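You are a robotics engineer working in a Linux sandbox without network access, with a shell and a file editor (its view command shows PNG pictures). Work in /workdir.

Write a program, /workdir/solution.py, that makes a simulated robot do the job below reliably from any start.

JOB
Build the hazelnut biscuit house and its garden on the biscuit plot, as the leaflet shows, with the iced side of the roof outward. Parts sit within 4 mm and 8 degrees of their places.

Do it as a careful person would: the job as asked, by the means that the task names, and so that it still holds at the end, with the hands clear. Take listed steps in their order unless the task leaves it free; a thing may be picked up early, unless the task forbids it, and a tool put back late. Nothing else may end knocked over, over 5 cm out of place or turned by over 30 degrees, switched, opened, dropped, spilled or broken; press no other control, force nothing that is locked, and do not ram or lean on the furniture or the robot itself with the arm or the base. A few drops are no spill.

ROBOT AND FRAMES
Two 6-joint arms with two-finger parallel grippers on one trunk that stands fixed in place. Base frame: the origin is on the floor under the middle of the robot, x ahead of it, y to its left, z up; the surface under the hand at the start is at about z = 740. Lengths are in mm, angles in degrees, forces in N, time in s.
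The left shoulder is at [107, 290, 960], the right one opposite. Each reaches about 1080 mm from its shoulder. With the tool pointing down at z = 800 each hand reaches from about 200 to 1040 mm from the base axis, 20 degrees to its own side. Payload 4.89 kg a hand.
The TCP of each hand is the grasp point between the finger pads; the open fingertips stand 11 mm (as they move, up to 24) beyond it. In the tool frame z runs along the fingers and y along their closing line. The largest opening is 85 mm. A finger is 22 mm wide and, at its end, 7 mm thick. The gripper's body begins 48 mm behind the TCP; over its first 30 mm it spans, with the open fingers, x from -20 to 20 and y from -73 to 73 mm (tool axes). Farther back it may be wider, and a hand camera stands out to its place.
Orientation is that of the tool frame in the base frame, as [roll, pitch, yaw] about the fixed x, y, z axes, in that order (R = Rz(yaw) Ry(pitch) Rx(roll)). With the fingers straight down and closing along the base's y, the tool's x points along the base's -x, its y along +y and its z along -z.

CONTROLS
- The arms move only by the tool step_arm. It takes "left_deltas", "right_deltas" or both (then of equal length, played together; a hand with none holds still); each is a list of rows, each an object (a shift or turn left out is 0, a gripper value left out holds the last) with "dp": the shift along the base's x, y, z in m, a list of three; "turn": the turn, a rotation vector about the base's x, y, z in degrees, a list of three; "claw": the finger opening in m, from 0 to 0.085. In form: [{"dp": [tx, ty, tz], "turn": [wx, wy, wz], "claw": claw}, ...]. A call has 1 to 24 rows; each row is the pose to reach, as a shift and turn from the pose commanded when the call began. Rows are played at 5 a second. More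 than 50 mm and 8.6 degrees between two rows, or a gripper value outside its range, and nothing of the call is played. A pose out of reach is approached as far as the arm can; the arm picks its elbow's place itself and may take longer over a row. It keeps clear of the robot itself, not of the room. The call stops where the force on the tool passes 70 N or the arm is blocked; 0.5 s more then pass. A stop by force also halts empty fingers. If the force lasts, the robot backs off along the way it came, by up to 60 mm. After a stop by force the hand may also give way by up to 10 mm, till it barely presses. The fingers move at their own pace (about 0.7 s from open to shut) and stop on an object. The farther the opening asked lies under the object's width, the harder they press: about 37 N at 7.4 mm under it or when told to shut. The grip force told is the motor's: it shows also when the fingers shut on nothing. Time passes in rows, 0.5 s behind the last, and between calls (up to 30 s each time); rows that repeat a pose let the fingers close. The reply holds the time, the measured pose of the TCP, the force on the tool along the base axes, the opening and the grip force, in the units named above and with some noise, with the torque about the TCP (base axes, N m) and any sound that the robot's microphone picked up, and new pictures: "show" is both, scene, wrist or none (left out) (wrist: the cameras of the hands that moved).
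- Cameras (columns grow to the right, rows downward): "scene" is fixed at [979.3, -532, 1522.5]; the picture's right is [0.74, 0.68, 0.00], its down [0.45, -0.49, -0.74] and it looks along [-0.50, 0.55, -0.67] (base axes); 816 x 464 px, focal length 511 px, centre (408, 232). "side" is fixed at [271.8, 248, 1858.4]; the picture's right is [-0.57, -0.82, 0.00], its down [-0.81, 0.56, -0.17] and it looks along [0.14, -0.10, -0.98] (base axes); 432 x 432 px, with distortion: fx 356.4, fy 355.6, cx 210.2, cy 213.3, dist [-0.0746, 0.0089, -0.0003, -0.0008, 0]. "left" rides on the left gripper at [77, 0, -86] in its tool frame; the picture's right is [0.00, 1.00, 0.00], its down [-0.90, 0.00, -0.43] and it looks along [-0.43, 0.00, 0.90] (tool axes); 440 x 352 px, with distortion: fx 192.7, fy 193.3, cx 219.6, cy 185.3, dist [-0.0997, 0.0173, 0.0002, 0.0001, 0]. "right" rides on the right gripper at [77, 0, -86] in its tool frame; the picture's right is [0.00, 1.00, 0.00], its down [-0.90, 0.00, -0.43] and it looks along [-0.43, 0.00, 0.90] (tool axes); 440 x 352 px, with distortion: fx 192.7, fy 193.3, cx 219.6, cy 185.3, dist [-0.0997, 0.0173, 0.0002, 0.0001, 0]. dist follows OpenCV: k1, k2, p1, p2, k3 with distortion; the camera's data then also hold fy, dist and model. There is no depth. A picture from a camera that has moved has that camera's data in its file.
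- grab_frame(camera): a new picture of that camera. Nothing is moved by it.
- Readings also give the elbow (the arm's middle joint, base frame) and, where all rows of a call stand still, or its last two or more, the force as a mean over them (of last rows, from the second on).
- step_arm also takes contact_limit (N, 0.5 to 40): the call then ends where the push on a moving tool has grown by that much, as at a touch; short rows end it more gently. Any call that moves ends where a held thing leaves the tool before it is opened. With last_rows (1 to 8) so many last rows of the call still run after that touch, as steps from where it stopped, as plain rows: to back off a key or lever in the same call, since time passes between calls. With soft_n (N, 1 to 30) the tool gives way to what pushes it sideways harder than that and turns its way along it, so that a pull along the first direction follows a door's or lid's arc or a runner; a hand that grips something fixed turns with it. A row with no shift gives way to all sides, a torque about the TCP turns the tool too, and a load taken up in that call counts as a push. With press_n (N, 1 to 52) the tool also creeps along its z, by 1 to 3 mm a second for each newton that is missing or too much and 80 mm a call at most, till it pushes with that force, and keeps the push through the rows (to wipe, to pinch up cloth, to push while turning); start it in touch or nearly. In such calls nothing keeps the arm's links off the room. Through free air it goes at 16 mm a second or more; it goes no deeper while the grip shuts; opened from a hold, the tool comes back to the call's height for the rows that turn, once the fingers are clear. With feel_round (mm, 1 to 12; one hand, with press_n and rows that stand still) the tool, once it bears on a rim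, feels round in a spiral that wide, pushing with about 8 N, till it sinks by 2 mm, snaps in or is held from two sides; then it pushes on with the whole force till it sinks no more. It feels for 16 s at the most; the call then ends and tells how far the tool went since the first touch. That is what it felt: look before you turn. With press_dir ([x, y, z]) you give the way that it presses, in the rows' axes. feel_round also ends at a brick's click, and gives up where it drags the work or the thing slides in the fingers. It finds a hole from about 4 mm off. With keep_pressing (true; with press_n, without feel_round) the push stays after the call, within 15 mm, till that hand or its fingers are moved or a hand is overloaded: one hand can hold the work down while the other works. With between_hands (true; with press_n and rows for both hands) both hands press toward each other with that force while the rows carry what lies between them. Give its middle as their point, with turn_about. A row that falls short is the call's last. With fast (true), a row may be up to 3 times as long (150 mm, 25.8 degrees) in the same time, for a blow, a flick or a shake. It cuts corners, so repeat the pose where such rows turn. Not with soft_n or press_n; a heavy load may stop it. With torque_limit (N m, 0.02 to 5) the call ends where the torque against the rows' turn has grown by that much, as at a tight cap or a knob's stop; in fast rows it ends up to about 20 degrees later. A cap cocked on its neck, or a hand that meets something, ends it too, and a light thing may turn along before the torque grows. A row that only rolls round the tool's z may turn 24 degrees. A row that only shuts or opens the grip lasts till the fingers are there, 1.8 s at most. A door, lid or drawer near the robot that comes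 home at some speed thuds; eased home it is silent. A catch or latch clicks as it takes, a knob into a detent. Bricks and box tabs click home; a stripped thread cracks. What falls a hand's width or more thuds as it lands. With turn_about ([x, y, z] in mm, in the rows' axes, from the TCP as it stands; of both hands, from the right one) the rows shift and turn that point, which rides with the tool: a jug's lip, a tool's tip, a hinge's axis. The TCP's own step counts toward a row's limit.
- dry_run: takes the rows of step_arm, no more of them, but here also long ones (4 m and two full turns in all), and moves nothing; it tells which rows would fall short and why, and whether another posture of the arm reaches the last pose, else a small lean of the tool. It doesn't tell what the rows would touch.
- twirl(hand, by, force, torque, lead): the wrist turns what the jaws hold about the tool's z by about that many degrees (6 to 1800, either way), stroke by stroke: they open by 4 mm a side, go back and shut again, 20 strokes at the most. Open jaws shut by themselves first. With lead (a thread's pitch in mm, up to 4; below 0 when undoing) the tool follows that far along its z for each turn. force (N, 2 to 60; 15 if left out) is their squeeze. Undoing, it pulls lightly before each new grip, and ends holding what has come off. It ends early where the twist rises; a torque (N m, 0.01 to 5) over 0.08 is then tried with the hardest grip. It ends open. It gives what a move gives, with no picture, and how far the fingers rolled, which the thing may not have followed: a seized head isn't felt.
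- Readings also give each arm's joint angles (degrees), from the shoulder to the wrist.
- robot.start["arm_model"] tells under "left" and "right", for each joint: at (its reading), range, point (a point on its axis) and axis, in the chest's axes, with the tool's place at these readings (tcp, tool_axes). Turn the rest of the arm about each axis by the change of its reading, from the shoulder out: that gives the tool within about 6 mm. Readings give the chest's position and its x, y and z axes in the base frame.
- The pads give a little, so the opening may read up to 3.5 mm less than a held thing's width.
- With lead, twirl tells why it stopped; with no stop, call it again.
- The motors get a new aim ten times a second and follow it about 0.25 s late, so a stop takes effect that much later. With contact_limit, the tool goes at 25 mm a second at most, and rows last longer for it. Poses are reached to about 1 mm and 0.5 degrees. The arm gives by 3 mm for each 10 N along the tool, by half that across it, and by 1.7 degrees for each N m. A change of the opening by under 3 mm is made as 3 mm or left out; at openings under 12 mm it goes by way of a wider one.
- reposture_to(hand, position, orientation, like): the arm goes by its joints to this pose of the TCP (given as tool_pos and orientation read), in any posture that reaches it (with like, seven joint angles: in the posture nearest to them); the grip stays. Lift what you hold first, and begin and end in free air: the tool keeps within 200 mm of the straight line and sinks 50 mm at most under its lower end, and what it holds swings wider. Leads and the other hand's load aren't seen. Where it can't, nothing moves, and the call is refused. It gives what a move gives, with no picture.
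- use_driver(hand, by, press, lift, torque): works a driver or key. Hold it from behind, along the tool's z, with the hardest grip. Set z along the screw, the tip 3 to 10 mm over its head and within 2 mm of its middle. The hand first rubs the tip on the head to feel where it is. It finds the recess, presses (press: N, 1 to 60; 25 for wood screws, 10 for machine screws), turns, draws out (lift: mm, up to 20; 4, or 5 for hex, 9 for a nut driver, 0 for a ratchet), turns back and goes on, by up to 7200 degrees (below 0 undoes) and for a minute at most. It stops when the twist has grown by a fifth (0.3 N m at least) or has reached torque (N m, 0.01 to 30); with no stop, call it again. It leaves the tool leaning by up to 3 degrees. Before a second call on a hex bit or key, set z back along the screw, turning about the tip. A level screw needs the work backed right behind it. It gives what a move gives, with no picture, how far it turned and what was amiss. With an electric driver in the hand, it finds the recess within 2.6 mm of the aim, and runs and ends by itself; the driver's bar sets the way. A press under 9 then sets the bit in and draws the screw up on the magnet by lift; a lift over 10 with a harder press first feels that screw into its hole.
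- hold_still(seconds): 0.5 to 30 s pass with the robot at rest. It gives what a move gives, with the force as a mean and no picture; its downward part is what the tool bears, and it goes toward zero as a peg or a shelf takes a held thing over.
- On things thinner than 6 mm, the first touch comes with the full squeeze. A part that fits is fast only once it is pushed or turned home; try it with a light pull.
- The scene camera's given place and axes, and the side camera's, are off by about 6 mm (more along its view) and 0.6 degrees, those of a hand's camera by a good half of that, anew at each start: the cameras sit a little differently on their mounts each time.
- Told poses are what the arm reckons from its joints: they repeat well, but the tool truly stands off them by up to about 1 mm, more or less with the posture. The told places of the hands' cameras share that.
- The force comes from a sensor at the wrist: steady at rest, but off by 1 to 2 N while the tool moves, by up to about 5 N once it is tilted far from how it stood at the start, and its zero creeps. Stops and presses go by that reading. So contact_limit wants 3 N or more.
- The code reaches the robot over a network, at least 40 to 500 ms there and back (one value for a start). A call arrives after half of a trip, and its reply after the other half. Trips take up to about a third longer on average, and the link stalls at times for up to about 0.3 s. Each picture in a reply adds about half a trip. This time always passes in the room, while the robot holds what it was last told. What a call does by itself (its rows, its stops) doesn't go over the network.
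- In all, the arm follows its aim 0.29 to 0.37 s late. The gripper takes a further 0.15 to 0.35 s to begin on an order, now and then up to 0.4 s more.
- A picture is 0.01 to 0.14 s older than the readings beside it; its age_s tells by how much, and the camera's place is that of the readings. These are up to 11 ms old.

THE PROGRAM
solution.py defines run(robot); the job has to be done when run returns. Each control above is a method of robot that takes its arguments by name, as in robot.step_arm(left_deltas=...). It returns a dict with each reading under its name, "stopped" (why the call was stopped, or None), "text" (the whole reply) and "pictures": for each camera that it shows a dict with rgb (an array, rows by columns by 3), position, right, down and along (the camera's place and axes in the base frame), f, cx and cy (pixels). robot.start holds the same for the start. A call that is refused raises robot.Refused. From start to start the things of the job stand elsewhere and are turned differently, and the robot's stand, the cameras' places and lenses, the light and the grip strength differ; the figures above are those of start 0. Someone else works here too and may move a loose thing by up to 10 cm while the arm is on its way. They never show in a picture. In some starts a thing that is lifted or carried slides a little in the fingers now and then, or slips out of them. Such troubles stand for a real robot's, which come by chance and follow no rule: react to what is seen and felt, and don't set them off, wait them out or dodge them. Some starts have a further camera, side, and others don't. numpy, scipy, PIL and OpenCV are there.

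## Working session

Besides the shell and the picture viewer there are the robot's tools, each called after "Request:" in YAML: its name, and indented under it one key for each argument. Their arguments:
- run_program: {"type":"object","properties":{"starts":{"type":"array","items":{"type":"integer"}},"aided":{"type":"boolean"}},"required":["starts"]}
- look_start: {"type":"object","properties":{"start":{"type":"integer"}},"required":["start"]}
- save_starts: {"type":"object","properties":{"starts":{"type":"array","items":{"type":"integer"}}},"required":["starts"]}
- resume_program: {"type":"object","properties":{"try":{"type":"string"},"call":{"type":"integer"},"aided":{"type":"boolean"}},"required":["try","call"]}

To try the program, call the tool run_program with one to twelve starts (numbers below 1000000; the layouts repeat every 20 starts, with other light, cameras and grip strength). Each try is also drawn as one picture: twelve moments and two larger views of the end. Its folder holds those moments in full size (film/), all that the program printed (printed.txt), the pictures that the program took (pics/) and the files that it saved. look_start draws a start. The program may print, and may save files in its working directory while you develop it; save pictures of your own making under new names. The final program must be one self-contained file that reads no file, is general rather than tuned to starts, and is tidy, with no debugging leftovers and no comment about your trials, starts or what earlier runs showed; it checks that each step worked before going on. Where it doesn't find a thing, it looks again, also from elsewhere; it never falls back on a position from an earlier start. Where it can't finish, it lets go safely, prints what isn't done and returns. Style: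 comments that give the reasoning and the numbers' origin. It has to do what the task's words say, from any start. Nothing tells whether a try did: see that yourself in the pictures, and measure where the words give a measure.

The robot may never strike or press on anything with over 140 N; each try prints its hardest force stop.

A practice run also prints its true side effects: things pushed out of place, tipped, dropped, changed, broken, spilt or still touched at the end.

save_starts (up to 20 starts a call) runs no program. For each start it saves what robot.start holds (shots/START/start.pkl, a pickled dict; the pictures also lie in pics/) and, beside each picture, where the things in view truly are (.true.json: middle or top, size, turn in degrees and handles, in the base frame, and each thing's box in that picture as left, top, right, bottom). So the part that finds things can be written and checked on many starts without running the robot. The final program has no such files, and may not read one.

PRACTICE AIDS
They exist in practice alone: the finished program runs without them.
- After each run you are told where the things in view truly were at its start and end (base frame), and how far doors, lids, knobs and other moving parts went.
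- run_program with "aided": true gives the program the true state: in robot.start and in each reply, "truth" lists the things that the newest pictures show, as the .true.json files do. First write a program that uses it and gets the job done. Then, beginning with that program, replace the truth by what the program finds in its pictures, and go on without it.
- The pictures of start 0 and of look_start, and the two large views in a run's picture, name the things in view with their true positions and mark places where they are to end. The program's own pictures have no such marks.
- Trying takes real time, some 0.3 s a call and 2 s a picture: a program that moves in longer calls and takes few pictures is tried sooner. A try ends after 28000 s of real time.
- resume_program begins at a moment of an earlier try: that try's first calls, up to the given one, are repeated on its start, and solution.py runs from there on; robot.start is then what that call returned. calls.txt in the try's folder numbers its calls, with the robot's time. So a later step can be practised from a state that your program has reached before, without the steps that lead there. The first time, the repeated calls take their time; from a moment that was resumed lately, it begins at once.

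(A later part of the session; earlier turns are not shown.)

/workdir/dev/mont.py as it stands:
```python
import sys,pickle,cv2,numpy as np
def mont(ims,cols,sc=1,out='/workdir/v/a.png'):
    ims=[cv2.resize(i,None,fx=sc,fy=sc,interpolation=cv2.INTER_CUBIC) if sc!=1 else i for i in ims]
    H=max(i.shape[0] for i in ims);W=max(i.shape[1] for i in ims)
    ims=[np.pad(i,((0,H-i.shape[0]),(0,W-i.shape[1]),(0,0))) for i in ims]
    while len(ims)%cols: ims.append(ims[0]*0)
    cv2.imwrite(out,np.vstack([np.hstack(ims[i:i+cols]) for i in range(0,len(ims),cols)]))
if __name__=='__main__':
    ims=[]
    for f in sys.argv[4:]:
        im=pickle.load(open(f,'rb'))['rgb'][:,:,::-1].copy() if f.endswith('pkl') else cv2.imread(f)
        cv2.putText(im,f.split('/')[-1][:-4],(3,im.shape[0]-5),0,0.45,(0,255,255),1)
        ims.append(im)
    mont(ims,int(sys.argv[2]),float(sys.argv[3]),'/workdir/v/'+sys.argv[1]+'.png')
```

Request:
run_program:
  starts: [8,9,10,11,12,13,14,15]
  aided: true

```text
start 8: the program ran to its end; ended at 656 s after 341 calls; force stops 0; side effects: none; picture: runs/009_start8/film.png
truly, at the start (base frame, mm): biscuit plot middle [590.0, 32.0, 750.0], turned -85.0 degrees; biscuit wall middle [479.0, -290.0, 785.0], turned -86.0 degrees; window gable middle [733.0, -271.0, 808.0], turned -86.0 degrees; roof panel middle [631.0, -279.0, 796.0], turned 71.0 degrees; fir tree foot middle [685.0, 388.0, 775.0], turned -94.0 degrees; fir tree crown middle [736.0, 384.0, 786.0], turned -94.0 degrees; gate post middle [535.0, 430.0, 776.0], turned -94.0 degrees; biscuit wall middle [530.0, -286.0, 785.0], turned -86.0 degrees; doorway gable middle [682.0, -275.0, 808.0], turned -86.0 degrees; roof panel middle [581.0, -283.0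, 796.0], turned 71.0 degrees; fir tree foot middle [678.0, 289.0, 775.0], turned -94.0 degrees; fir tree crown middle [728.0, 285.0, 786.0], turned -94.0 degrees; gate post middle [484.0, 434.0, 776.0], turned -94.0 degrees; biscuit fence middle [634.0, 392.0, 768.0], turned -94.0 degrees; biscuit fence middle [627.0, 292.0, 768.0], turned -94.0 degrees; biscuit fence middle [583.0, 396.0, 768.0], turned -94.0 degrees
truly, at the end (base frame, mm): biscuit plot middle [590.0, 32.0, 750.0], turned -85.0 degrees; biscuit wall middle [480.0, -290.0, 785.0], turned -86.0 degrees; window gable middle [743.0, -270.0, 807.0], turned -86.0 degrees; roof panel middle [625.0, -280.0, 796.0], turned -176.0 degrees; fir tree foot middle [685.0, 388.0, 775.0], turned -94.0 degrees; fir tree crown middle [737.0, 384.0, 786.0], turned -95.0 degrees; gate post middle [535.0, 430.0, 776.0], turned -94.0 degrees; biscuit wall middle [530.0, -286.0, 785.0], turned -86.0 degrees; doorway gable middle [682.0, -275.0, 808.0], turned -86.0 degrees; roof panel middle [580.0, -283.0, 796.0], turned 71.0 degrees; fir tree foot middle [677.0, 288.0, 775.0], turned -94.0 degrees; fir tree crown middle [728.0, 284.0, 786.0], turned -94.0 degrees; gate post middle [484.0, 433.0, 776.0], turned -95.0 degrees; biscuit fence middle [635.0, 392.0, 768.0], turned -95.0 degrees; biscuit fence middle [626.0, 292.0, 768.0], turned -94.0 degrees; biscuit fence middle [521.0, 583.0, 743.0], turned 77.0 degrees
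.1]), 1)
    up 492.0 w 6.4 F 30.6 ('biscuit fence', array([ 0.3, -0.4, 25. ]), 0)
stopped stopped in row 5 (left hand): the held thing left the tool; the commanded pose is now the measured one
    lost 494.0 w 0.0 F 26.4 ('biscuit fence', array([ -2. ,  57.4, 232.7]), 0)
    LOST clock: 494.0
left_tool_pos: [575.1, 264.7, 1000.4]
left_orientation: [179.7, -0.1, 119.3]
left_force: [0.2, 0.1, 0.0]
left_ft_torque: [-0.03, 0.07, -0.01]
left_gripper_width: 0.0
left_gripper_force: 26.4
left_joint angles: [2.5, 7.3, 0.0, 103.5, 111.0, 90.2, -58.3]
left_elbow: [114.0, 411.1, 1382.0]
right_tool_pos: [429.5, -420.0, 1079.6]
right_orientation: [-180.0, -0.3, -179.9]
right_force: [-0.5, 0.2, -0.6]
right_ft_torque: [-0.02, -0.06, -0.01]
right_gripper_width: 84.9
right_gripper_force: 0.0
right_joint angles: [-21.1, -19.9, 0.0, 115.3, 95.2, 90.1, -21.3]
right_elbow: [-71.9, -361.0, 1 [ 575.1  264.7 1000.4]
   after [('window gable', [743.0, -270.0, 807.0], 11), ('roof panel', [625.0, -280.0, 796.0], 99), ('biscuit fence', [634.0, 392.0, 768.0], 0), ('biscuit fence', [627.0, 292.0, 768.0], 0), ('biscuit fence', [521.0, 583.0, 743.0], 90)]
fence2 t 503 nearest biscuit fence [ 1. -1.] 0
    shut 509.3 w 6.0 F 30.6 ('biscuit fence', array([ 0.4, -0.2, 24.7]), 1)
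    up 514.2 w 6.0 F 30.9 ('biscuit fence', array([ 0.1, -0. , 25.7]), 0)
    own 522.3 w 6.0 F 30.8 ('biscuit fence', array([ 0.9, -0.9, 26. ]), 0)
    back 532.1 w 6.0 F 31.1 ('biscuit fence', array([-0.3, -0.3, 24.9]), 0)
fence3 t 542 nearest biscuit fence [-0. -0.] 0
    shut 548.7 w 6.4 F 31.1 ('biscuit fence', array([-0.4,  0.4, 25. ]), 1)
    up 553.6 w 6.4 F 31.5 ('biscuit fence', array([-0.2, -0.1, 25.3]), 1)
    own 561.6 w 6.4 F 31.2 ('biscuit fence', array([ 0.2, -1. , 25.4]), 1)
    back 571.5 w 6.4 F 30.8 ('biscuit fence', array([-0.5,  0. , 25.4]), 0)
post0 t 582 nearest gate post [ 0. -0.] 0
    shut 588.2 w 10.3 F 32.3 ('gate post', array([ 0.3,  0.4, 28.5]), 1)
    up 593.2 w 10.3 F 31.8 ('gate post', array([-0.3,  0.3, 28.2]), 1)
    own 601.2 w 10.3 F 31.8 ('gate post', array([ 0.1, -1. , 27.7]), 0)
    back 611.1 w 10.3 F 31.9 ('gate post', array([-0.7,  0.4, 28.4]), 1)
post1 t 620 nearest gate post [ 0. -0.] 0
    shut 626.9 w 10.3 F 31.7 ('gate post', array([-0.3,  0.1, 27.9]), 0)
    up 631.8 w 10.3 F 31.9 ('gate post', array([-0.3,  0.6, 27.3]), 1)
    own 639.9 w 10.3 F 31.8 ('gate post', array([-0.1, -1. , 28. ]), 0)
    back 649.7 w 10.3 F 32.2 ('gate post', array([ 0.1,  0.6, 28. ]), 0)

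start 9: the program ran to its end; ended at 605 s after 345 calls; force stops 0; side effects: none; picture: runs/009_start9/film.png
truly, at the start (base frame, mm): biscuit plot middle [498.0, -70.0, 750.0], turned -90.0 degrees; biscuit wall middle [369.0, -391.0, 785.0], turned -89.0 degrees; window gable middle [624.0, -385.0, 808.0], turned -89.0 degrees; roof panel middle [522.0, -387.0, 796.0], turned 68.0 degrees; fir tree foot middle [574.0, 285.0, 775.0], turned -90.0 degrees; fir tree crown middle [625.0, 285.0, 786.0], turned -90.0 degrees; gate post middle [421.0, 315.0, 776.0], turned -90.0 degrees; biscuit wall middle [420.0, -389.0, 785.0], turned -89.0 degrees; doorway gable middle [573.0, -386.0, 808.0], turned -89.0 degrees; roof panel middle [471.0, -388.0, 796.0], turned 68.0 degrees; fir tree foot middle [574.0, 185.0, 775.0], turned -90.0 degrees; fir tree crown middle [625.0, 185.0, 786.0], turned -90.0 degrees; gate post middle [370.0, 315.0, 776.0], turned -90.0 degrees; biscuit fence middle [523.0, 285.0, 768.0], turned -90.0 degrees; biscuit fence middle [523.0, 185.0, 768.0], turned -90.0 degrees; biscuit fence middle [472.0, 285.0, 768.0], turned -90.0 degrees
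truly, at the end (base frame, mm): biscuit plot middle [498.0, -70.0, 750.0], turned -90.0 degrees; biscuit wall middle [369.0, -390.0, 785.0], turned -89.0 degrees; window gable middle [623.0, -385.0, 808.0], turned -89.0 degrees; roof panel middle [522.0, -387.0, 796.0], turned -179.0 degrees; fir tree foot middle [574.0, 285.0, 775.0], turned -90.0 degrees; fir tree crown middle [626.0, 285.0, 786.0], turned -90.0 degrees; gate post middle [421.0, 315.0, 776.0], turned -90.0 degrees; biscuit wall middle [420.0, -389.0, 785.0], turned -89.0 degrees; doorway gable middle [573.0, -386.0, 808.0], turned -88.0 degrees; roof panel middle [471.0, -388.0, 796.0], turned 68.0 degrees; fir tree foot middle [574.0, 186.0, 775.0], turned -90.0 degrees; fir tree crown middle [626.0, 185.0, 786.0], turned -90.0 degrees; gate post middle [369.0, 314.0, 776.0], turned -90.0 degrees; biscuit fence middle [523.0, 285.0, 768.0], turned -90.0 degrees; biscuit fence middle [522.0, 185.0, 768.0], turned -90.0 degrees; biscuit fence middle [472.0, 285.0, 768.0], turned -90.0 degrees
8.0, -70.0, 750.0], -90.0, 0), ('biscuit wall', [369.0, -390.0, 785.0], -89.0, 0), ('window gable', [623.0, -385.0, 808.0], -89.0, 0), ('roof panel', [522.0, -387.0, 796.0], -179.0, 90), ('fir tree foot', [574.0, 285.0, 775.0], -90.0, 0), ('fir tree crown', [626.0, 285.0, 786.0], -90.0, 0), ('gate post', [421.0, 315.0, 776.0], -90.0, 0), ('biscuit wall', [420.0, -389.0, 785.0], -89.0, 0), ('doorway gable', [573.0, -386.0, 808.0], -88.0, 0), ('roof panel', [471.0, -388.0, 796.0], 68.0, 90), ('fir tree foot', [574.0, 186.0, 775.0], -90.0, 0), ('fir tree crown', [626.0, 185.0, 786.0], -90.0, 0), ('gate post', [370.0, 315.0, 776.0], -90.0, 0), ('biscuit fence', [523.0, 285.0, 768.0], -90.0, 0), ('biscuit fence', [523.0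, 185.0, 768.0], -90.0, 0), ('biscuit fence', [472.0, 285.0, 768.0], -90.0, 0)]
fence1 t 432 nearest biscuit fence [0. 0.] 0
    shut 437.6 w 6.5 F 31.5 ('biscuit fence', array([-0.4,  0.1, 24.8]), 0)
    up 441.8 w 6.5 F 31.1 ('biscuit fence', array([-0.4,  0. , 25.1]), 0)
    own 449.2 w 6.5 F 32.0 ('biscuit fence', array([-0.6,  0.5, 25.4]), 0)
    back 458.1 w 6.5 F 31.2 ('biscuit fence', array([-0.7,  0.2, 25.1]), 0)
fence2 t 467 nearest biscuit fence [0. 0.] 0
    shut 472.6 w 6.5 F 31.5 ('biscuit fence', array([-0.5, -0. , 24.2]), 0)
    up 476.8 w 6.5 F 31.1 ('biscuit fence', array([ 0.2,  0.1, 24.7]), 0)
    own 484.2 w 6.5 F 31.6 ('biscuit fence', array([-0.2, -0. , 24.7]), 0)
    back 493.2 w 6.5 F 31.6 ('biscuit fence', array([-0.2, -0.1, 25. ]), 0)
fence3 t 502 nearest biscuit fence [0. 0.] 0
    shut 508.2 w 6.5 F 31.4 ('biscuit fence', array([-0.1, -0.2, 25.7]), 0)
    up 512.4 w 6.5 F 31.9 ('biscuit fence', array([ 0.2, -0.6, 25.8]), 1)
    own 519.9 w 6.5 F 31.6 ('biscuit fence', array([ 0.1, -0.3, 25.1]), 0)
    back 528.7 w 6.5 F 31.5 ('biscuit fence', array([ 0.1, -0.7, 25.3]), 0)
post0 t 538 nearest gate post [0. 0.] 0
    shut 543.6 w 11.2 F 32.3 ('gate post', array([ 0.1,  0.3, 28.2]), 0)
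    up 547.8 w 11.2 F 32.2 ('gate post', array([ 0.3, -0.5, 27.8]), 0)
    own 555.3 w 11.2 F 32.2 ('gate post', array([ 0. ,  0.5, 27.8]), 0)
    back 564.0 w 11.2 F 31.8 ('gate post', array([ 0.6, -0.3, 27.8]), 0)
post1 t 572 nearest gate post [0. 0.] 0
    shut 578.5 w 10.8 F 31.9 ('gate post', array([-0. ,  0.1, 28. ]), 0)
    up 582.7 w 10.8 F 31.8 ('gate post', array([ 0.1, -0.1, 28.1]), 0)
    own 590.1 w 10.8 F 31.9 ('gate post', array([-0.2, -0. , 27.8]), 1)
    back 599.0 w 10.8 F 31.5 ('gate post', array([ 0.3, -0.4, 27.2]), 0)

start 10: the program ran to its end; ended at 613 s after 340 calls; force stops 0; side effects: house post0 broken; picture: runs/009_start10/film.png
truly, at the start (base frame, mm): biscuit plot middle [481.0, -22.0, 750.0], turned -91.0 degrees; biscuit wall middle [371.0, -328.0, 785.0], turned -87.0 degrees; window gable middle [626.0, -316.0, 808.0], turned -87.0 degrees; roof panel middle [524.0, -321.0, 796.0], turned 70.0 degrees; fir tree foot middle [575.0, 335.0, 775.0], turned -90.0 degrees; fir tree crown middle [626.0, 335.0, 786.0], turned -90.0 degrees; gate post middle [422.0, 365.0, 776.0], turned -90.0 degrees; biscuit wall middle [422.0, -326.0, 785.0], turned -87.0 degrees; doorway gable middle [575.0, -319.0, 808.0], turned -87.0 degrees; roof panel middle [473.0, -323.0, 796.0], turned 70.0 degrees; fir tree foot middle [575.0, 235.0, 775.0], turned -90.0 degrees; fir tree crown middle [626.0, 235.0, 786.0], turned -90.0 degrees; gate post middle [371.0, 365.0, 776.0], turned -90.0 degrees; biscuit fence middle [524.0, 335.0, 768.0], turned -90.0 degrees; biscuit fence middle [524.0, 235.0, 768.0], turned -90.0 degrees; biscuit fence middle [473.0, 335.0, 768.0], turned -90.0 degrees
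truly, at the end (base frame, mm): biscuit plot middle [481.0, -22.0, 750.0], turned -91.0 degrees; biscuit wall middle [372.0, -329.0, 785.0], turned -88.0 degrees; window gable middle [626.0, -316.0, 808.0], turned -87.0 degrees; roof panel middle [525.0, -320.0, 796.0], turned 172.0 degrees; fir tree foot middle [575.0, 336.0, 775.0], turned -90.0 degrees; fir tree crown middle [611.0, 336.0, 782.0], turned -90.0 degrees; gate post middle [421.0, 365.0, 776.0], turned -89.0 degrees; biscuit wall middle [458.0, -105.0, 763.0], turned -15.0 degrees; doorway gable middle [588.0, -318.0, 806.0], turned -87.0 degrees; roof panel middle [482.0, -322.0, 796.0], turned 3.0 degrees; fir tree foot middle [575.0, 235.0, 775.0], turned -90.0 degrees; fir tree crown middle [626.0, 235.0, 786.0], turned -90.0 degrees; gate post middle [371.0, 364.0, 776.0], turned -91.0 degrees; biscuit fence middle [524.0, 335.0, 768.0], turned -90.0 degrees; biscuit fence middle [503.0, 89.0, 762.0], turned -33.0 degrees; biscuit fence middle [427.0, 192.0, 751.0], turned -178.0 degrees
it fence', [524.0, 335.0, 768.0], 0), ('biscuit fence', [524.0, 235.0, 768.0], 0), ('biscuit fence', [427.0, 192.0, 751.0], 90)]
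fence2 t 471 nearest biscuit fence [0. 0.] 0
    shut 477.7 w 4.9 F 39.6 ('biscuit fence', array([-0.2, -0.3, 24.8]), 1)
    up 482.2 w 4.9 F 39.2 ('biscuit fence', array([-0.3,  0.7, 25.2]), 1)
    own 490.0 w 4.9 F 39.3 ('biscuit fence', array([-1.5,  0.7, 25.2]), 0)
stopped stopped in row 7 (left hand): the held thing left the tool; the commanded pose is now the measured one
    lost 496.1 w 0.0 F 33.8 ('biscuit fence', array([-21.7, -20.3, 237.1]), 90)
    LOST clock: 496.1
left_tool_pos: [504.8, 117.8, 999.2]
left_orientation: [-180.0, -0.3, 131.2]
left_force: [-1.3, -0.4, 0.2]
left_ft_torque: [0.09, -0.17, 0.0]
left_gripper_width: 0.0
left_gripper_force: 33.8
left_joint angles: [19.8, 7.5, 0.0, 103.4, 110.7, 90.1, -28.9]
left_elbow: [109.9, 395.1, 1381.0]
right_tool_pos: [429.9, -419.7, 1080.1]
right_orientation: [180.0, -0.4, 180.0]
right_force: [-0.5, -0.3, 0.6]
right_ft_torque: [0.06, -0.03, -0.01]
right_gripper_width: 85.1
right_gripper_force: 0.0
right_joint angles: [-21.1, -19.8, 0.0, 115.2, 95.1, 90.2, -21.1]
right_elbow: [-72.1, -362.0, 136 [504.8 117.8 999.2]
   after [('fir tree crown', [611.0, 336.0, 782.0], 28), ('doorway gable', [588.0, -318.0, 806.0], 15), ('roof panel', [482.0, -322.0, 796.0], 77), ('biscuit fence', [524.0, 335.0, 768.0], 0), ('biscuit fence', [503.0, 89.0, 762.0], 90), ('biscuit fence', [427.0, 192.0, 751.0], 90)]
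fence3 t 504 nearest biscuit fence [0. 0.] 0
    shut 510.3 w 4.9 F 39.3 ('biscuit fence', array([-0. ,  0.2, 25. ]), 0)
    up 515.0 w 4.9 F 39.1 ('biscuit fence', array([ 0.3,  0.4, 24.9]), 0)
    own 522.7 w 4.9 F 39.1 ('biscuit fence', array([-0.8,  0.5, 25.8]), 0)
    back 532.0 w 4.9 F 39.0 ('biscuit fence', array([-0.3, -0.1, 25.4]), 0)
post0 t 542 nearest gate post [0. 0.] 0
    shut 548.0 w 9.5 F 41.4 ('gate post', array([-0.3,  0.1, 27.3]), 0)
    up 552.8 w 9.2 F 41.7 ('gate post', array([-0.1, -0.1, 27.4]), 0)
    own 560.5 w 9.2 F 42.1 ('gate post', array([-1.1, -0.1, 27.6]), 0)
    back 569.8 w 9.2 F 41.6 ('gate post', array([-0.2,  0. , 27. ]), 0)
post1 t 579 nearest gate post [0. 0.] 0
    shut 584.7 w 7.6 F 42.3 ('gate post', array([ 0.3,  0.3, 27.5]), 0)
    up 589.3 w 7.2 F 41.1 ('gate post', array([ 0.6, -0.3, 26.6]), 1)
    own 597.1 w 7.2 F 41.2 ('gate post', array([-1.5,  0.6, 27.2]), 0)
    back 606.4 w 7.2 F 41.1 ('gate post', array([ 0.6, -0.5, 27.1]), 0)

start 11: the program ran to its end; ended at 717 s after 345 calls; force stops 0; side effects: none; picture: runs/009_start11/film.png
truly, at the start (base frame, mm): biscuit plot middle [611.0, -32.0, 750.0], turned -92.0 degrees; biscuit wall middle [420.0, -333.0, 785.0], turned -86.0 degrees; window gable middle [674.0, -314.0, 808.0], turned -86.0 degrees; roof panel middle [572.0, -322.0, 796.0], turned 71.0 degrees; fir tree foot middle [625.0, 335.0, 775.0], turned -90.0 degrees; fir tree crown middle [676.0, 335.0, 786.0], turned -90.0 degrees; gate post middle [472.0, 365.0, 776.0], turned -90.0 degrees; biscuit wall middle [470.0, -330.0, 785.0], turned -86.0 degrees; doorway gable middle [623.0, -318.0, 808.0], turned -86.0 degrees; roof panel middle [521.0, -326.0, 796.0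], turned 71.0 degrees; fir tree foot middle [625.0, 235.0, 775.0], turned -90.0 degrees; fir tree crown middle [676.0, 235.0, 786.0], turned -90.0 degrees; gate post middle [421.0, 365.0, 776.0], turned -90.0 degrees; biscuit fence middle [574.0, 335.0, 768.0], turned -90.0 degrees; biscuit fence middle [574.0, 235.0, 768.0], turned -90.0 degrees; biscuit fence middle [523.0, 335.0, 768.0], turned -90.0 degrees
truly, at the end (base frame, mm): biscuit plot middle [611.0, -32.0, 750.0], turned -92.0 degrees; biscuit wall middle [420.0, -334.0, 785.0], turned -86.0 degrees; window gable middle [674.0, -314.0, 808.0], turned -86.0 degrees; roof panel middle [573.0, -322.0, 796.0], turned -176.0 degrees; fir tree foot middle [625.0, 335.0, 775.0], turned -90.0 degrees; fir tree crown middle [675.0, 335.0, 786.0], turned -90.0 degrees; gate post middle [472.0, 365.0, 776.0], turned -90.0 degrees; biscuit wall middle [471.0, -330.0, 785.0], turned -85.0 degrees; doorway gable middle [623.0, -318.0, 808.0], turned -86.0 degrees; roof panel middle [522.0, -326.0, 796.0], turned 71.0 degrees; fir tree foot middle [625.0, 234.0, 775.0], turned -90.0 degrees; fir tree crown middle [676.0, 235.0, 786.0], turned -90.0 degrees; gate post middle [421.0, 365.0, 776.0], turned -90.0 degrees; biscuit fence middle [573.0, 335.0, 768.0], turned -90.0 degrees; biscuit fence middle [575.0, 235.0, 768.0], turned -90.0 degrees; biscuit fence middle [523.0, 334.0, 768.0], turned -90.0 degrees
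1.0, -32.0, 750.0], -92.0, 0), ('biscuit wall', [420.0, -334.0, 785.0], -86.0, 0), ('window gable', [674.0, -314.0, 808.0], -86.0, 0), ('roof panel', [573.0, -322.0, 796.0], -176.0, 90), ('fir tree foot', [625.0, 335.0, 775.0], -90.0, 0), ('fir tree crown', [675.0, 335.0, 786.0], -90.0, 0), ('gate post', [472.0, 365.0, 776.0], -90.0, 0), ('biscuit wall', [471.0, -330.0, 785.0], -85.0, 0), ('doorway gable', [623.0, -318.0, 808.0], -86.0, 0), ('roof panel', [522.0, -326.0, 796.0], 71.0, 90), ('fir tree foot', [625.0, 234.0, 775.0], -90.0, 0), ('fir tree crown', [676.0, 235.0, 786.0], -90.0, 0), ('gate post', [421.0, 365.0, 776.0], -90.0, 0), ('biscuit fence', [574.0, 335.0, 768.0], -90.0, 0), ('biscuit fence', [574.0, 235.0, 768.0], -90.0, 0), ('biscuit fence', [523.0, 335.0, 768.0], -90.0, 0)]
fence1 t 511 nearest biscuit fence [0. 0.] 0
    shut 517.6 w 6.8 F 22.2 ('biscuit fence', array([ 0.2, -0.3, 25.4]), 0)
    up 522.8 w 6.8 F 21.9 ('biscuit fence', array([-0.1, -0.3, 26.2]), 0)
    own 531.2 w 6.8 F 22.0 ('biscuit fence', array([ 0.9,  0.1, 26.1]), 0)
    back 541.7 w 6.8 F 21.7 ('biscuit fence', array([ 0.5, -0. , 25.8]), 0)
fence2 t 553 nearest biscuit fence [0. 0.] 0
    shut 561.1 w 6.8 F 22.0 ('biscuit fence', array([ 1.6, -0.6, 25.2]), 0)
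    up 566.4 w 6.8 F 21.9 ('biscuit fence', array([ 1.8,  0.2, 26. ]), 0)
    own 574.8 w 6.8 F 21.5 ('biscuit fence', array([ 2.1, -0.5, 26.1]), 0)
    back 585.4 w 6.8 F 21.9 ('biscuit fence', array([ 1.1, -0.2, 25.3]), 0)
fence3 t 596 nearest biscuit fence [0. 0.] 0
    shut 602.5 w 6.8 F 21.6 ('biscuit fence', array([-0.1, -0.2, 24.9]), 0)
    up 608.0 w 6.8 F 22.1 ('biscuit fence', array([-0.2, -0. , 24.8]), 0)
    own 616.4 w 6.8 F 21.7 ('biscuit fence', array([ 0.2, -0. , 25.4]), 0)
    back 626.9 w 6.8 F 21.6 ('biscuit fence', array([-0.3, -0.5, 24.6]), 0)
post0 t 637 nearest gate post [0. 0.] 0
    shut 644.3 w 11.2 F 21.6 ('gate post', array([ 0.3, -0.7, 27.7]), 0)
    up 649.5 w 11.2 F 21.5 ('gate post', array([ 0.5, -0.2, 27. ]), 1)
    own 658.0 w 11.2 F 21.8 ('gate post', array([ 1. ,  0.5, 27.5]), 0)
    back 668.7 w 11.2 F 21.7 ('gate post', array([ 0.2, -0.4, 26.8]), 0)
post1 t 679 nearest gate post [0. 0.] 0
    shut 685.8 w 11.6 F 21.5 ('gate post', array([ 0.2, -0.3, 27.7]), 0)
    up 691.0 w 11.6 F 22.2 ('gate post', array([ 0.2, -0.3, 27.6]), 0)
    own 699.4 w 11.6 F 21.7 ('gate post', array([ 1. , -0.6, 27.7]), 0)
    back 709.9 w 11.6 F 22.1 ('gate post', array([ 0.5, -0.2, 27.8]), 0)

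start 12: the program ran to its end; ended at 602 s after 334 calls; force stops 0; side effects: house post0 broken; house post1 broken; picture: runs/009_start12/film.png
truly, at the start (base frame, mm): biscuit plot middle [667.0, -44.0, 750.0], turned 177.0 degrees; biscuit wall middle [518.0, -385.0, 785.0], turned -87.0 degrees; window gable middle [772.0, -370.0, 808.0], turned -87.0 degrees; roof panel middle [670.0, -376.0, 796.0], turned 70.0 degrees; fir tree foot middle [725.0, 285.0, 775.0], turned -90.0 degrees; fir tree crown middle [776.0, 285.0, 786.0], turned -90.0 degrees; gate post middle [572.0, 315.0, 776.0], turned -90.0 degrees; biscuit wall middle [569.0, -382.0, 785.0], turned -87.0 degrees; doorway gable middle [721.0, -373.0, 808.0], turned -87.0 degrees; roof panel middle [619.0, -379.0, 796.0], turned 70.0 degrees; fir tree foot middle [725.0, 185.0, 775.0], turned -90.0 degrees; fir tree crown middle [776.0, 185.0, 786.0], turned -90.0 degrees; gate post middle [521.0, 315.0, 776.0], turned -90.0 degrees; biscuit fence middle [674.0, 285.0, 768.0], turned -90.0 degrees; biscuit fence middle [674.0, 185.0, 768.0], turned -90.0 degrees; biscuit fence middle [623.0, 285.0, 768.0], turned -90.0 degrees
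truly, at the end (base frame, mm): biscuit plot middle [667.0, -44.0, 750.0], turned 177.0 degrees; biscuit wall middle [517.0, -385.0, 785.0], turned -87.0 degrees; window gable middle [785.0, -370.0, 807.0], turned -87.0 degrees; roof panel middle [670.0, -376.0, 796.0], turned 66.0 degrees; fir tree foot middle [726.0, 285.0, 775.0], turned -90.0 degrees; fir tree crown middle [775.0, 285.0, 786.0], turned -90.0 degrees; gate post middle [573.0, 315.0, 776.0], turned -90.0 degrees; biscuit wall middle [577.0, -381.0, 784.0], turned -87.0 degrees; doorway gable middle [707.0, -375.0, 806.0], turned -87.0 degrees; roof panel middle [631.0, -378.0, 795.0], turned 3.0 degrees; fir tree foot middle [724.0, 185.0, 775.0], turned -90.0 degrees; fir tree crown middle [777.0, 185.0, 786.0], turned -90.0 degrees; gate post middle [522.0, 315.0, 776.0], turned -90.0 degrees; biscuit fence middle [675.0, 285.0, 768.0], turned -90.0 degrees; biscuit fence middle [675.0, 184.0, 768.0], turned -90.0 degrees; biscuit fence middle [623.0, 285.0, 768.0], turned -90.0 degrees
ot', [667.0, -44.0, 750.0], 177.0, 0), ('biscuit wall', [517.0, -385.0, 785.0], -87.0, 0), ('window gable', [785.0, -370.0, 807.0], -87.0, 14), ('roof panel', [670.0, -376.0, 796.0], 66.0, 90), ('fir tree foot', [726.0, 285.0, 775.0], -90.0, 0), ('fir tree crown', [775.0, 285.0, 786.0], -90.0, 0), ('gate post', [572.0, 315.0, 776.0], -90.0, 0), ('biscuit wall', [577.0, -381.0, 784.0], -87.0, 17), ('doorway gable', [707.0, -375.0, 806.0], -87.0, 16), ('roof panel', [631.0, -378.0, 795.0], 3.0, 73), ('fir tree foot', [724.0, 185.0, 775.0], -90.0, 0), ('fir tree crown', [777.0, 185.0, 786.0], -90.0, 0), ('gate post', [521.0, 315.0, 776.0], -90.0, 0), ('biscuit fence', [674.0, 285.0, 768.0], -90.0, 0), ('biscuit fence',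 [674.0, 185.0, 768.0], -90.0, 0), ('biscuit fence', [623.0, 285.0, 768.0], -90.0, 0)]
fence1 t 422 nearest biscuit fence [0. 0.] 0
    shut 428.8 w 5.3 F 38.4 ('biscuit fence', array([-0.1,  0. , 25.1]), 0)
    up 433.2 w 5.3 F 38.4 ('biscuit fence', array([-0.1,  0.5, 25.7]), 0)
    own 440.9 w 5.3 F 38.8 ('biscuit fence', array([-1.1,  0.4, 25.9]), 0)
    back 450.0 w 5.3 F 38.5 ('biscuit fence', array([-0.4,  0.6, 25.1]), 0)
fence2 t 459 nearest biscuit fence [0. 0.] 0
    shut 465.5 w 4.3 F 37.4 ('biscuit fence', array([-0.2, -0.3, 25.8]), 1)
    up 469.9 w 4.0 F 37.9 ('biscuit fence', array([-0.8, -0.1, 26.1]), 0)
    own 477.8 w 4.0 F 37.7 ('biscuit fence', array([-1. ,  0.1, 26.2]), 0)
    back 486.9 w 4.0 F 37.1 ('biscuit fence', array([-0.1,  0.2, 26.2]), 0)
fence3 t 496 nearest biscuit fence [0. 0.] 0
    shut 502.2 w 4.7 F 38.0 ('biscuit fence', array([ 0. , -0.1, 25.2]), 1)
    up 506.6 w 4.7 F 38.2 ('biscuit fence', array([-0.3, -0.1, 25.9]), 1)
    own 514.6 w 4.7 F 38.8 ('biscuit fence', array([-0.9,  0.4, 25.5]), 0)
    back 523.9 w 4.7 F 38.6 ('biscuit fence', array([ 0.5,  0. , 25.4]), 0)
post0 t 533 nearest gate post [0. 0.] 0
    shut 539.1 w 8.7 F 40.8 ('gate post', array([-0.3,  0.4, 28.1]), 1)
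    up 543.6 w 8.4 F 40.7 ('gate post', array([-0.5,  0.2, 27.4]), 0)
    own 551.2 w 8.4 F 41.2 ('gate post', array([-0.8, -0.4, 27.8]), 0)
    back 560.6 w 8.4 F 40.6 ('gate post', array([ 0.2, -0.1, 27.7]), 0)
post1 t 569 nearest gate post [0. 0.] 0
    shut 575.5 w 8.4 F 40.2 ('gate post', array([ 0. , -0.2, 27.8]), 1)
    up 579.9 w 8.4 F 41.1 ('gate post', array([-0.7,  0.3, 27.4]), 0)
    own 587.5 w 8.4 F 40.7 ('gate post', array([-1. , -0.1, 28.2]), 0)
    back 596.7 w 8.4 F 40.6 ('gate post', array([ 0.5,  0.1, 27.5]), 0)

start 13: the program ran to its end; ended at 628 s after 345 calls; force stops 0; side effects: none; picture: runs/009_start13/film.png
truly, at the start (base frame, mm): biscuit plot middle [613.0, -87.0, 750.0], turned -89.0 degrees; biscuit wall middle [471.0, -348.0, 785.0], turned -90.0 degrees; window gable middle [726.0, -348.0, 808.0], turned -90.0 degrees; roof panel middle [624.0, -348.0, 796.0], turned 67.0 degrees; fir tree foot middle [673.0, 283.0, 775.0], turned -88.0 degrees; fir tree crown middle [724.0, 285.0, 786.0], turned -88.0 degrees; gate post middle [519.0, 308.0, 776.0], turned -88.0 degrees; biscuit wall middle [522.0, -348.0, 785.0], turned -90.0 degrees; doorway gable middle [675.0, -348.0, 808.0], turned -90.0 degrees; roof panel middle [573.0, -348.0, 796.0], turned 67.0 degrees; fir tree foot middle [677.0, 183.0, 775.0], turned -88.0 degrees; fir tree crown middle [728.0, 185.0, 786.0], turned -88.0 degrees; gate post middle [468.0, 306.0, 776.0], turned -88.0 degrees; biscuit fence middle [622.0, 282.0, 768.0], turned -88.0 degrees; biscuit fence middle [626.0, 182.0, 768.0], turned -88.0 degrees; biscuit fence middle [571.0, 280.0, 768.0], turned -88.0 degrees
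truly, at the end (base frame, mm): biscuit plot middle [613.0, -87.0, 750.0], turned -89.0 degrees; biscuit wall middle [472.0, -348.0, 785.0], turned -90.0 degrees; window gable middle [726.0, -348.0, 808.0], turned -90.0 degrees; roof panel middle [625.0, -347.0, 796.0], turned 180.0 degrees; fir tree foot middle [673.0, 284.0, 775.0], turned -88.0 degrees; fir tree crown middle [724.0, 285.0, 786.0], turned -88.0 degrees; gate post middle [519.0, 308.0, 776.0], turned -88.0 degrees; biscuit wall middle [522.0, -348.0, 785.0], turned -90.0 degrees; doorway gable middle [675.0, -348.0, 808.0], turned -90.0 degrees; roof panel middle [573.0, -348.0, 796.0], turned 67.0 degrees; fir tree foot middle [677.0, 183.0, 775.0], turned -88.0 degrees; fir tree crown middle [728.0, 185.0, 786.0], turned -88.0 degrees; gate post middle [469.0, 306.0, 776.0], turned -88.0 degrees; biscuit fence middle [622.0, 281.0, 768.0], turned -88.0 degrees; biscuit fence middle [625.0, 182.0, 768.0], turned -88.0 degrees; biscuit fence middle [571.0, 279.0, 768.0], turned -88.0 degrees
7.0, 750.0], -89.0, 0), ('biscuit wall', [472.0, -348.0, 785.0], -90.0, 0), ('window gable', [726.0, -348.0, 808.0], -90.0, 0), ('roof panel', [625.0, -347.0, 796.0], 180.0, 90), ('fir tree foot', [673.0, 284.0, 775.0], -88.0, 0), ('fir tree crown', [724.0, 285.0, 786.0], -88.0, 0), ('gate post', [519.0, 308.0, 776.0], -88.0, 0), ('biscuit wall', [522.0, -348.0, 785.0], -90.0, 0), ('doorway gable', [675.0, -348.0, 808.0], -90.0, 0), ('roof panel', [573.0, -348.0, 796.0], 67.0, 90), ('fir tree foot', [677.0, 183.0, 775.0], -88.0, 0), ('fir tree crown', [728.0, 185.0, 786.0], -88.0, 0), ('gate post', [468.0, 306.0, 776.0], -88.0, 0), ('biscuit fence', [622.0, 282.0, 768.0], -88.0, 0), ('biscuit fence', [626.0, 182.0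, 768.0], -88.0, 0), ('biscuit fence', [571.0, 280.0, 768.0], -88.0, 0)]
fence1 t 450 nearest biscuit fence [-0.  0.] 0
    shut 455.8 w 6.8 F 32.9 ('biscuit fence', array([ 0.4, -0.2, 25.7]), 0)
    up 460.3 w 6.8 F 32.9 ('biscuit fence', array([ 0. , -0.4, 25.7]), 0)
    own 467.8 w 6.8 F 33.2 ('biscuit fence', array([ 0.4,  0.4, 26.7]), 0)
    back 476.7 w 6.8 F 32.9 ('biscuit fence', array([-0.3, -0.4, 26.4]), 0)
fence2 t 486 nearest biscuit fence [0. 1.] 0
    shut 492.0 w 6.4 F 32.1 ('biscuit fence', array([ 0.3, -0.3, 25. ]), 1)
    up 496.5 w 6.4 F 32.5 ('biscuit fence', array([ 0.3, -0.3, 25.1]), 0)
    own 504.1 w 6.4 F 32.5 ('biscuit fence', array([ 0.3, -0.3, 26. ]), 0)
    back 513.2 w 6.4 F 32.1 ('biscuit fence', array([ 0.1, -0.3, 25.2]), 0)
fence3 t 522 nearest biscuit fence [-0.  1.] 0
    shut 528.4 w 6.4 F 32.5 ('biscuit fence', array([ 1. , -0.6, 25.2]), 0)
    up 532.9 w 6.4 F 31.9 ('biscuit fence', array([ 0.6, -0.2, 25.7]), 1)
    own 540.4 w 6.4 F 32.9 ('biscuit fence', array([ 0.9, -0.2, 26.3]), 0)
    back 549.4 w 6.4 F 32.7 ('biscuit fence', array([-0. , -0. , 25.9]), 0)
post0 t 559 nearest gate post [-0.  0.] 0
    shut 564.7 w 10.4 F 32.6 ('gate post', array([-0.2, -0.3, 28. ]), 0)
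    up 569.1 w 10.4 F 32.7 ('gate post', array([-0.9, -0.2, 27.8]), 0)
    own 576.6 w 10.4 F 32.0 ('gate post', array([ 0.5,  0.2, 27.6]), 0)
    back 585.9 w 10.4 F 32.8 ('gate post', array([-0.7, -0.2, 27.8]), 0)
post1 t 595 nearest gate post [-0.  0.] 0
    shut 600.7 w 11.6 F 32.9 ('gate post', array([ 0. , -0.1, 28.4]), 0)
    up 605.2 w 11.6 F 33.0 ('gate post', array([-0.4,  0. , 28. ]), 0)
    own 612.8 w 11.6 F 32.5 ('gate post', array([ 0.1,  0.2, 27.9]), 0)
    back 622.0 w 11.6 F 32.6 ('gate post', array([-0.2, -0.3, 28.5]), 0)

start 14: the program ran to its end; ended at 751 s after 345 calls; force stops 0; side effects: none; picture: runs/009_start14/film.png
truly, at the start (base frame, mm): biscuit plot middle [548.0, 77.0, 750.0], turned -93.0 degrees; biscuit wall middle [430.0, -212.0, 785.0], turned -89.0 degrees; window gable middle [685.0, -208.0, 808.0], turned -89.0 degrees; roof panel middle [583.0, -210.0, 796.0], turned 68.0 degrees; fir tree foot middle [625.0, 431.0, 775.0], turned -89.0 degrees; fir tree crown middle [676.0, 431.0, 786.0], turned -89.0 degrees; gate post middle [472.0, 459.0, 776.0], turned -89.0 degrees; biscuit wall middle [481.0, -211.0, 785.0], turned -89.0 degrees; doorway gable middle [634.0, -209.0, 808.0], turned -89.0 degrees; roof panel middle [532.0, -210.0, 796.0], turned 68.0 degrees; fir tree foot middle [627.0, 331.0, 775.0], turned -89.0 degrees; fir tree crown middle [678.0, 331.0, 786.0], turned -89.0 degrees; gate post middle [421.0, 458.0, 776.0], turned -89.0 degrees; biscuit fence middle [574.0, 430.0, 768.0], turned -89.0 degrees; biscuit fence middle [576.0, 330.0, 768.0], turned -89.0 degrees; biscuit fence middle [523.0, 429.0, 768.0], turned -89.0 degrees
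truly, at the end (base frame, mm): biscuit plot middle [548.0, 77.0, 750.0], turned -93.0 degrees; biscuit wall middle [430.0, -212.0, 785.0], turned -89.0 degrees; window gable middle [675.0, -208.0, 807.0], turned -89.0 degrees; roof panel middle [583.0, -210.0, 796.0], turned -179.0 degrees; fir tree foot middle [626.0, 431.0, 775.0], turned -89.0 degrees; fir tree crown middle [676.0, 431.0, 786.0], turned -90.0 degrees; gate post middle [472.0, 459.0, 776.0], turned -89.0 degrees; biscuit wall middle [481.0, -212.0, 785.0], turned -89.0 degrees; doorway gable middle [643.0, -209.0, 807.0], turned -89.0 degrees; roof panel middle [531.0, -210.0, 796.0], turned 68.0 degrees; fir tree foot middle [626.0, 331.0, 775.0], turned -89.0 degrees; fir tree crown middle [677.0, 331.0, 786.0], turned -89.0 degrees; gate post middle [421.0, 459.0, 776.0], turned -89.0 degrees; biscuit fence middle [575.0, 430.0, 768.0], turned -89.0 degrees; biscuit fence middle [576.0, 330.0, 768.0], turned -89.0 degrees; biscuit fence middle [524.0, 430.0, 768.0], turned -89.0 degrees
, 750.0], -93.0, 0), ('biscuit wall', [430.0, -212.0, 785.0], -89.0, 0), ('window gable', [675.0, -208.0, 807.0], -89.0, 10), ('roof panel', [583.0, -210.0, 796.0], -179.0, 90), ('fir tree foot', [626.0, 431.0, 775.0], -89.0, 0), ('fir tree crown', [676.0, 431.0, 786.0], -90.0, 0), ('gate post', [472.0, 459.0, 776.0], -89.0, 0), ('biscuit wall', [481.0, -212.0, 785.0], -89.0, 0), ('doorway gable', [643.0, -209.0, 807.0], -89.0, 10), ('roof panel', [531.0, -210.0, 796.0], 68.0, 90), ('fir tree foot', [626.0, 331.0, 775.0], -89.0, 0), ('fir tree crown', [677.0, 331.0, 786.0], -89.0, 0), ('gate post', [421.0, 458.0, 776.0], -89.0, 0), ('biscuit fence', [574.0, 430.0, 768.0], -89.0, 0), ('biscuit fence', [576.0, 330.0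, 768.0], -89.0, 0), ('biscuit fence', [523.0, 429.0, 768.0], -89.0, 0)]
fence1 t 534 nearest biscuit fence [-0. -0.] 0
    shut 541.5 w 5.6 F 29.3 ('biscuit fence', array([-0.5, -0.5, 24.7]), 0)
    up 547.0 w 5.6 F 29.2 ('biscuit fence', array([-0.3,  0.1, 24.8]), 0)
    own 555.7 w 5.6 F 29.4 ('biscuit fence', array([ 0.6, -0.1, 25.7]), 0)
    back 566.7 w 5.6 F 30.1 ('biscuit fence', array([-0.5, -0. , 25.1]), 0)
fence2 t 580 nearest biscuit fence [0. 0.] 0
    shut 587.1 w 6.3 F 30.6 ('biscuit fence', array([-0.1,  0.1, 25. ]), 0)
    up 592.8 w 6.3 F 30.6 ('biscuit fence', array([ 0.3, -0.6, 25.9]), 0)
    own 601.8 w 6.3 F 30.3 ('biscuit fence', array([ 0. , -0.1, 25.5]), 1)
    back 612.6 w 6.3 F 30.1 ('biscuit fence', array([-0.5, -0.3, 25.8]), 0)
fence3 t 623 nearest biscuit fence [-0.  0.] 0
    shut 630.7 w 5.9 F 30.1 ('biscuit fence', array([ 0.3,  0.2, 25.6]), 0)
    up 636.2 w 5.9 F 30.3 ('biscuit fence', array([ 0.3, -0.3, 26.3]), 0)
    own 644.9 w 5.9 F 29.3 ('biscuit fence', array([ 0.2, -0.3, 25.9]), 0)
    back 655.9 w 5.9 F 29.9 ('biscuit fence', array([ 0.2,  0.2, 25.6]), 0)
post0 t 667 nearest gate post [-0.  0.] 0
    shut 674.3 w 10.1 F 30.5 ('gate post', array([-0.2, -0.2, 28.2]), 0)
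    up 679.8 w 10.1 F 31.0 ('gate post', array([-0.5,  0.3, 28.3]), 0)
    own 688.6 w 10.1 F 31.1 ('gate post', array([ 0.3, -0.4, 28.2]), 1)
    back 699.7 w 10.1 F 30.8 ('gate post', array([-0.2, -0.3, 27.4]), 0)
post1 t 711 nearest gate post [-0.  0.] 0
    shut 718.0 w 10.5 F 31.1 ('gate post', array([ 0.3,  0.5, 28.3]), 0)
    up 723.4 w 10.5 F 30.4 ('gate post', array([-0.5,  0.3, 27.6]), 0)
    own 732.2 w 10.5 F 30.6 ('gate post', array([ 0.2, -0. , 27.9]), 0)
    back 743.1 w 10.5 F 30.5 ('gate post', array([ 0.3,  0.3, 27.5]), 0)

start 15: the program ran to its end; ended at 617 s after 345 calls; force stops 0; side effects: none; picture: runs/009_start15/film.png
truly, at the start (base frame, mm): biscuit plot middle [487.0, -57.0, 750.0], turned -93.0 degrees; biscuit wall middle [385.0, -404.0, 785.0], turned -75.0 degrees; window gable middle [632.0, -340.0, 808.0], turned -75.0 degrees; roof panel middle [533.0, -366.0, 796.0], turned 81.0 degrees; fir tree foot middle [575.0, 285.0, 775.0], turned -90.0 degrees; fir tree crown middle [626.0, 285.0, 786.0], turned -90.0 degrees; gate post middle [422.0, 315.0, 776.0], turned -90.0 degrees; biscuit wall middle [434.0, -391.0, 785.0], turned -75.0 degrees; doorway gable middle [582.0, -353.0, 808.0], turned -75.0 degrees; roof panel middle [484.0, -378.0, 796.0], turned 81.0 degrees; fir tree foot middle [575.0, 185.0, 775.0], turned -90.0 degrees; fir tree crown middle [626.0, 185.0, 786.0], turned -90.0 degrees; gate post middle [371.0, 315.0, 776.0], turned -90.0 degrees; biscuit fence middle [524.0, 285.0, 768.0], turned -90.0 degrees; biscuit fence middle [524.0, 185.0, 768.0], turned -90.0 degrees; biscuit fence middle [473.0, 285.0, 768.0], turned -90.0 degrees
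truly, at the end (base frame, mm): biscuit plot middle [487.0, -57.0, 750.0], turned -93.0 degrees; biscuit wall middle [385.0, -403.0, 785.0], turned -75.0 degrees; window gable middle [621.0, -343.0, 807.0], turned -75.0 degrees; roof panel middle [533.0, -365.0, 796.0], turned 16.0 degrees; fir tree foot middle [575.0, 286.0, 775.0], turned -90.0 degrees; fir tree crown middle [626.0, 285.0, 786.0], turned -90.0 degrees; gate post middle [423.0, 315.0, 776.0], turned -90.0 degrees; biscuit wall middle [434.0, -391.0, 785.0], turned -75.0 degrees; doorway gable middle [583.0, -353.0, 808.0], turned -75.0 degrees; roof panel middle [484.0, -378.0, 796.0], turned 82.0 degrees; fir tree foot middle [575.0, 185.0, 775.0], turned -90.0 degrees; fir tree crown middle [626.0, 184.0, 786.0], turned -90.0 degrees; gate post middle [371.0, 315.0, 776.0], turned -91.0 degrees; biscuit fence middle [525.0, 285.0, 768.0], turned -90.0 degrees; biscuit fence middle [524.0, 185.0, 768.0], turned -90.0 degrees; biscuit fence middle [474.0, 285.0, 768.0], turned -90.0 degrees
96.0], 16.0, 90), ('fir tree foot', [575.0, 286.0, 775.0], -90.0, 0), ('fir tree crown', [626.0, 285.0, 786.0], -90.0, 0), ('gate post', [422.0, 315.0, 776.0], -90.0, 0), ('biscuit wall', [434.0, -391.0, 785.0], -75.0, 0), ('doorway gable', [583.0, -353.0, 808.0], -75.0, 0), ('roof panel', [484.0, -378.0, 796.0], 82.0, 90), ('fir tree foot', [575.0, 185.0, 775.0], -90.0, 0), ('fir tree crown', [626.0, 184.0, 786.0], -90.0, 0), ('gate post', [371.0, 315.0, 776.0], -90.0, 0), ('biscuit fence', [524.0, 285.0, 768.0], -90.0, 0), ('biscuit fence', [524.0, 185.0, 768.0], -90.0, 0), ('biscuit fence', [473.0, 285.0, 768.0], -90.0, 0)]
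fence1 t 439 nearest biscuit fence [0. 0.] 0
    shut 445.1 w 5.5 F 40.3 ('biscuit fence', array([ 0.3,  0.4, 24.5]), 0)
    up 449.7 w 5.5 F 40.8 ('biscuit fence', array([ 0.4,  0.4, 25. ]), 0)
    own 457.3 w 5.5 F 40.8 ('biscuit fence', array([ 0.9,  0.1, 25.8]), 0)
    back 466.4 w 5.5 F 40.4 ('biscuit fence', array([ 0.1,  0.2, 25. ]), 0)
fence2 t 475 nearest biscuit fence [0. 0.] 0
    shut 481.4 w 5.9 F 41.1 ('biscuit fence', array([ 0.1,  0.4, 24.8]), 1)
    up 485.8 w 5.9 F 40.0 ('biscuit fence', array([-0.2, -0.2, 25.2]), 0)
    own 493.4 w 5.9 F 41.0 ('biscuit fence', array([-0. , -0.2, 26. ]), 0)
    back 502.7 w 5.9 F 40.6 ('biscuit fence', array([-0.2,  0.3, 25. ]), 0)
fence3 t 512 nearest biscuit fence [0. 0.] 0
    shut 517.9 w 6.3 F 41.0 ('biscuit fence', array([ 0.1, -0. , 25.5]), 0)
    up 522.3 w 6.3 F 40.8 ('biscuit fence', array([ 0.3,  0.2, 26.6]), 0)
    own 529.9 w 6.3 F 40.8 ('biscuit fence', array([-0.3, -0.6, 26.3]), 0)
    back 539.1 w 6.3 F 41.0 ('biscuit fence', array([-0.3, -0.1, 25.5]), 0)
post0 t 548 nearest gate post [0. 0.] 0
    shut 554.6 w 10.4 F 42.0 ('gate post', array([-0.1,  0. , 27.7]), 0)
    up 559.0 w 10.4 F 41.3 ('gate post', array([-0. , -0.5, 28. ]), 0)
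    own 566.6 w 10.4 F 42.0 ('gate post', array([ 0.2, -0.5, 27.7]), 1)
    back 575.7 w 10.4 F 41.7 ('gate post', array([-0.2,  0. , 27.9]), 0)
stopped stopped in row 6 (left hand): the force on the tool changed by as much as was asked; the commanded pose now lies on the row's line, as far along as the tool got
post1 t 585 nearest gate post [0. 0.] 0
    shut 590.9 w 10.0 F 42.4 ('gate post', array([ 0.1,  0.2, 28.3]), 0)
    up 595.3 w 10.0 F 42.0 ('gate post', array([ 0.5,  0. , 28.5]), 1)
    own 602.8 w 10.0 F 42.2 ('gate post', array([-0.3, -0.5, 27.7]), 0)
    back 611.9 w 10.0 F 41.7 ('gate post', array([ 0.3, -0.2, 28.2]), 0)
```

```bash
cd /workdir; python3 - <<'EOF'
import re,numpy as np
for s in range(8,16):
    print('== start',s)
    cur=None;L=[]
    for l in open(f'runs/009_start{s}/printed.txt'):
        m=re.match(r'(\w+) t (\d+) nearest (.*)',l)
        if m: cur=m.group(1); base=None; continue
        m=re.match(r'\s+(shut|up|own|back|lost) ([\d.]+) w ([\d.]+) F ([\d.]+) \(.(.*?)., array\(\[(.*)\]\), (\d+)',l)
        if m and cur!='door':
            v=np.array([float(x) for x in m.group(6).split(',')])
            if base is None: base=v;t0=float(m.group(2));tl=int(m.group(7))
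            elif np.linalg.norm(v-base)>2.2 or abs(int(m.group(7))-tl)>1: print(' ',cur,m.group(1),'dt',round(float(m.group(2))-t0,1),'w',m.group(3),(v-base).round(1),'tilt',m.group(7)); base=v; tl=int(m.group(7))
        elif l.startswith('stopped'): print(' ',cur,l[8:90])
        elif 'MOVED' in l: print(' ',cur,'MOVED')
        elif re.match(r'\s+lost',l): print(' ',cur,l[:100])
EOF
```

```text
== start 8
  gw stopped in row 5 (right hand): the held thing left the tool; the commanded pose is
  gw back dt 20.6 w 0.0 [-0.6  0.7 25.7] tilt 1
  crown0 up dt 5.0 w 6.0 [-1.1  1.2  9.7] tilt 2
  crown0 own dt 13.0 w 6.0 [ 1.  -2.   0.4] tilt 1
  crown0 stopped in row 5 (left hand): the force on the tool changed by as much as was aske
  fence0 MOVED
  fence1 stopped in row 5 (left hand): the held thing left the tool; the commanded pose is 
  fence1 lost dt 6.9 w 0.0 [ -2.   57.4 207.6] tilt 0
== start 9
  fence0 MOVED
== start 10
  wall1 stopped in row 5 (right hand): the held thing left the tool; the commanded pose is
  wall1 lost dt 17.2 w 0.0 [ 24.7  33.1 200.9] tilt 90
  gd back dt 19.7 w 4.9 [0.4 0.4 2.3] tilt 0
  gd stopped in row 6 (right hand): the force on the tool changed by as much as was ask
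  roof1 own dt 11.4 w 4.9 [-0.1  0.1  2.6] tilt 90
  roof1 stopped in row 5 (right hand): the force on the tool changed by as much as was ask
  fence0 MOVED
  fence1 stopped in row 10 (left hand): the held thing left the tool; the commanded pose is
  fence1 lost dt 7.5 w 0.0 [ 96.1  98.3 224.6] tilt 90
  fence2 stopped in row 7 (left hand): the held thing left the tool; the commanded pose is 
  fence2 lost dt 18.4 w 0.0 [-21.5 -20.  212.3] tilt 90
== start 11
  fence0 MOVED
== start 12
  roof1 stopped in row 5 (right hand): the force on the tool changed by as much as was ask
  fence0 MOVED
== start 13
  fence0 MOVED
== start 14
  fence0 MOVED
== start 15
  fence0 MOVED
  post0 stopped in row 6 (left hand): the force on the tool changed by as much as was aske
```

```bash
cd /workdir; python3 dev/mont.py a 4 1.1 $(for s in 8 9 10 11 12 13 14 15; do echo runs/009_start$s/cal_right_1.pkl runs/009_start$s/foot0_above.pkl; done)
```

```text
(no output)
```

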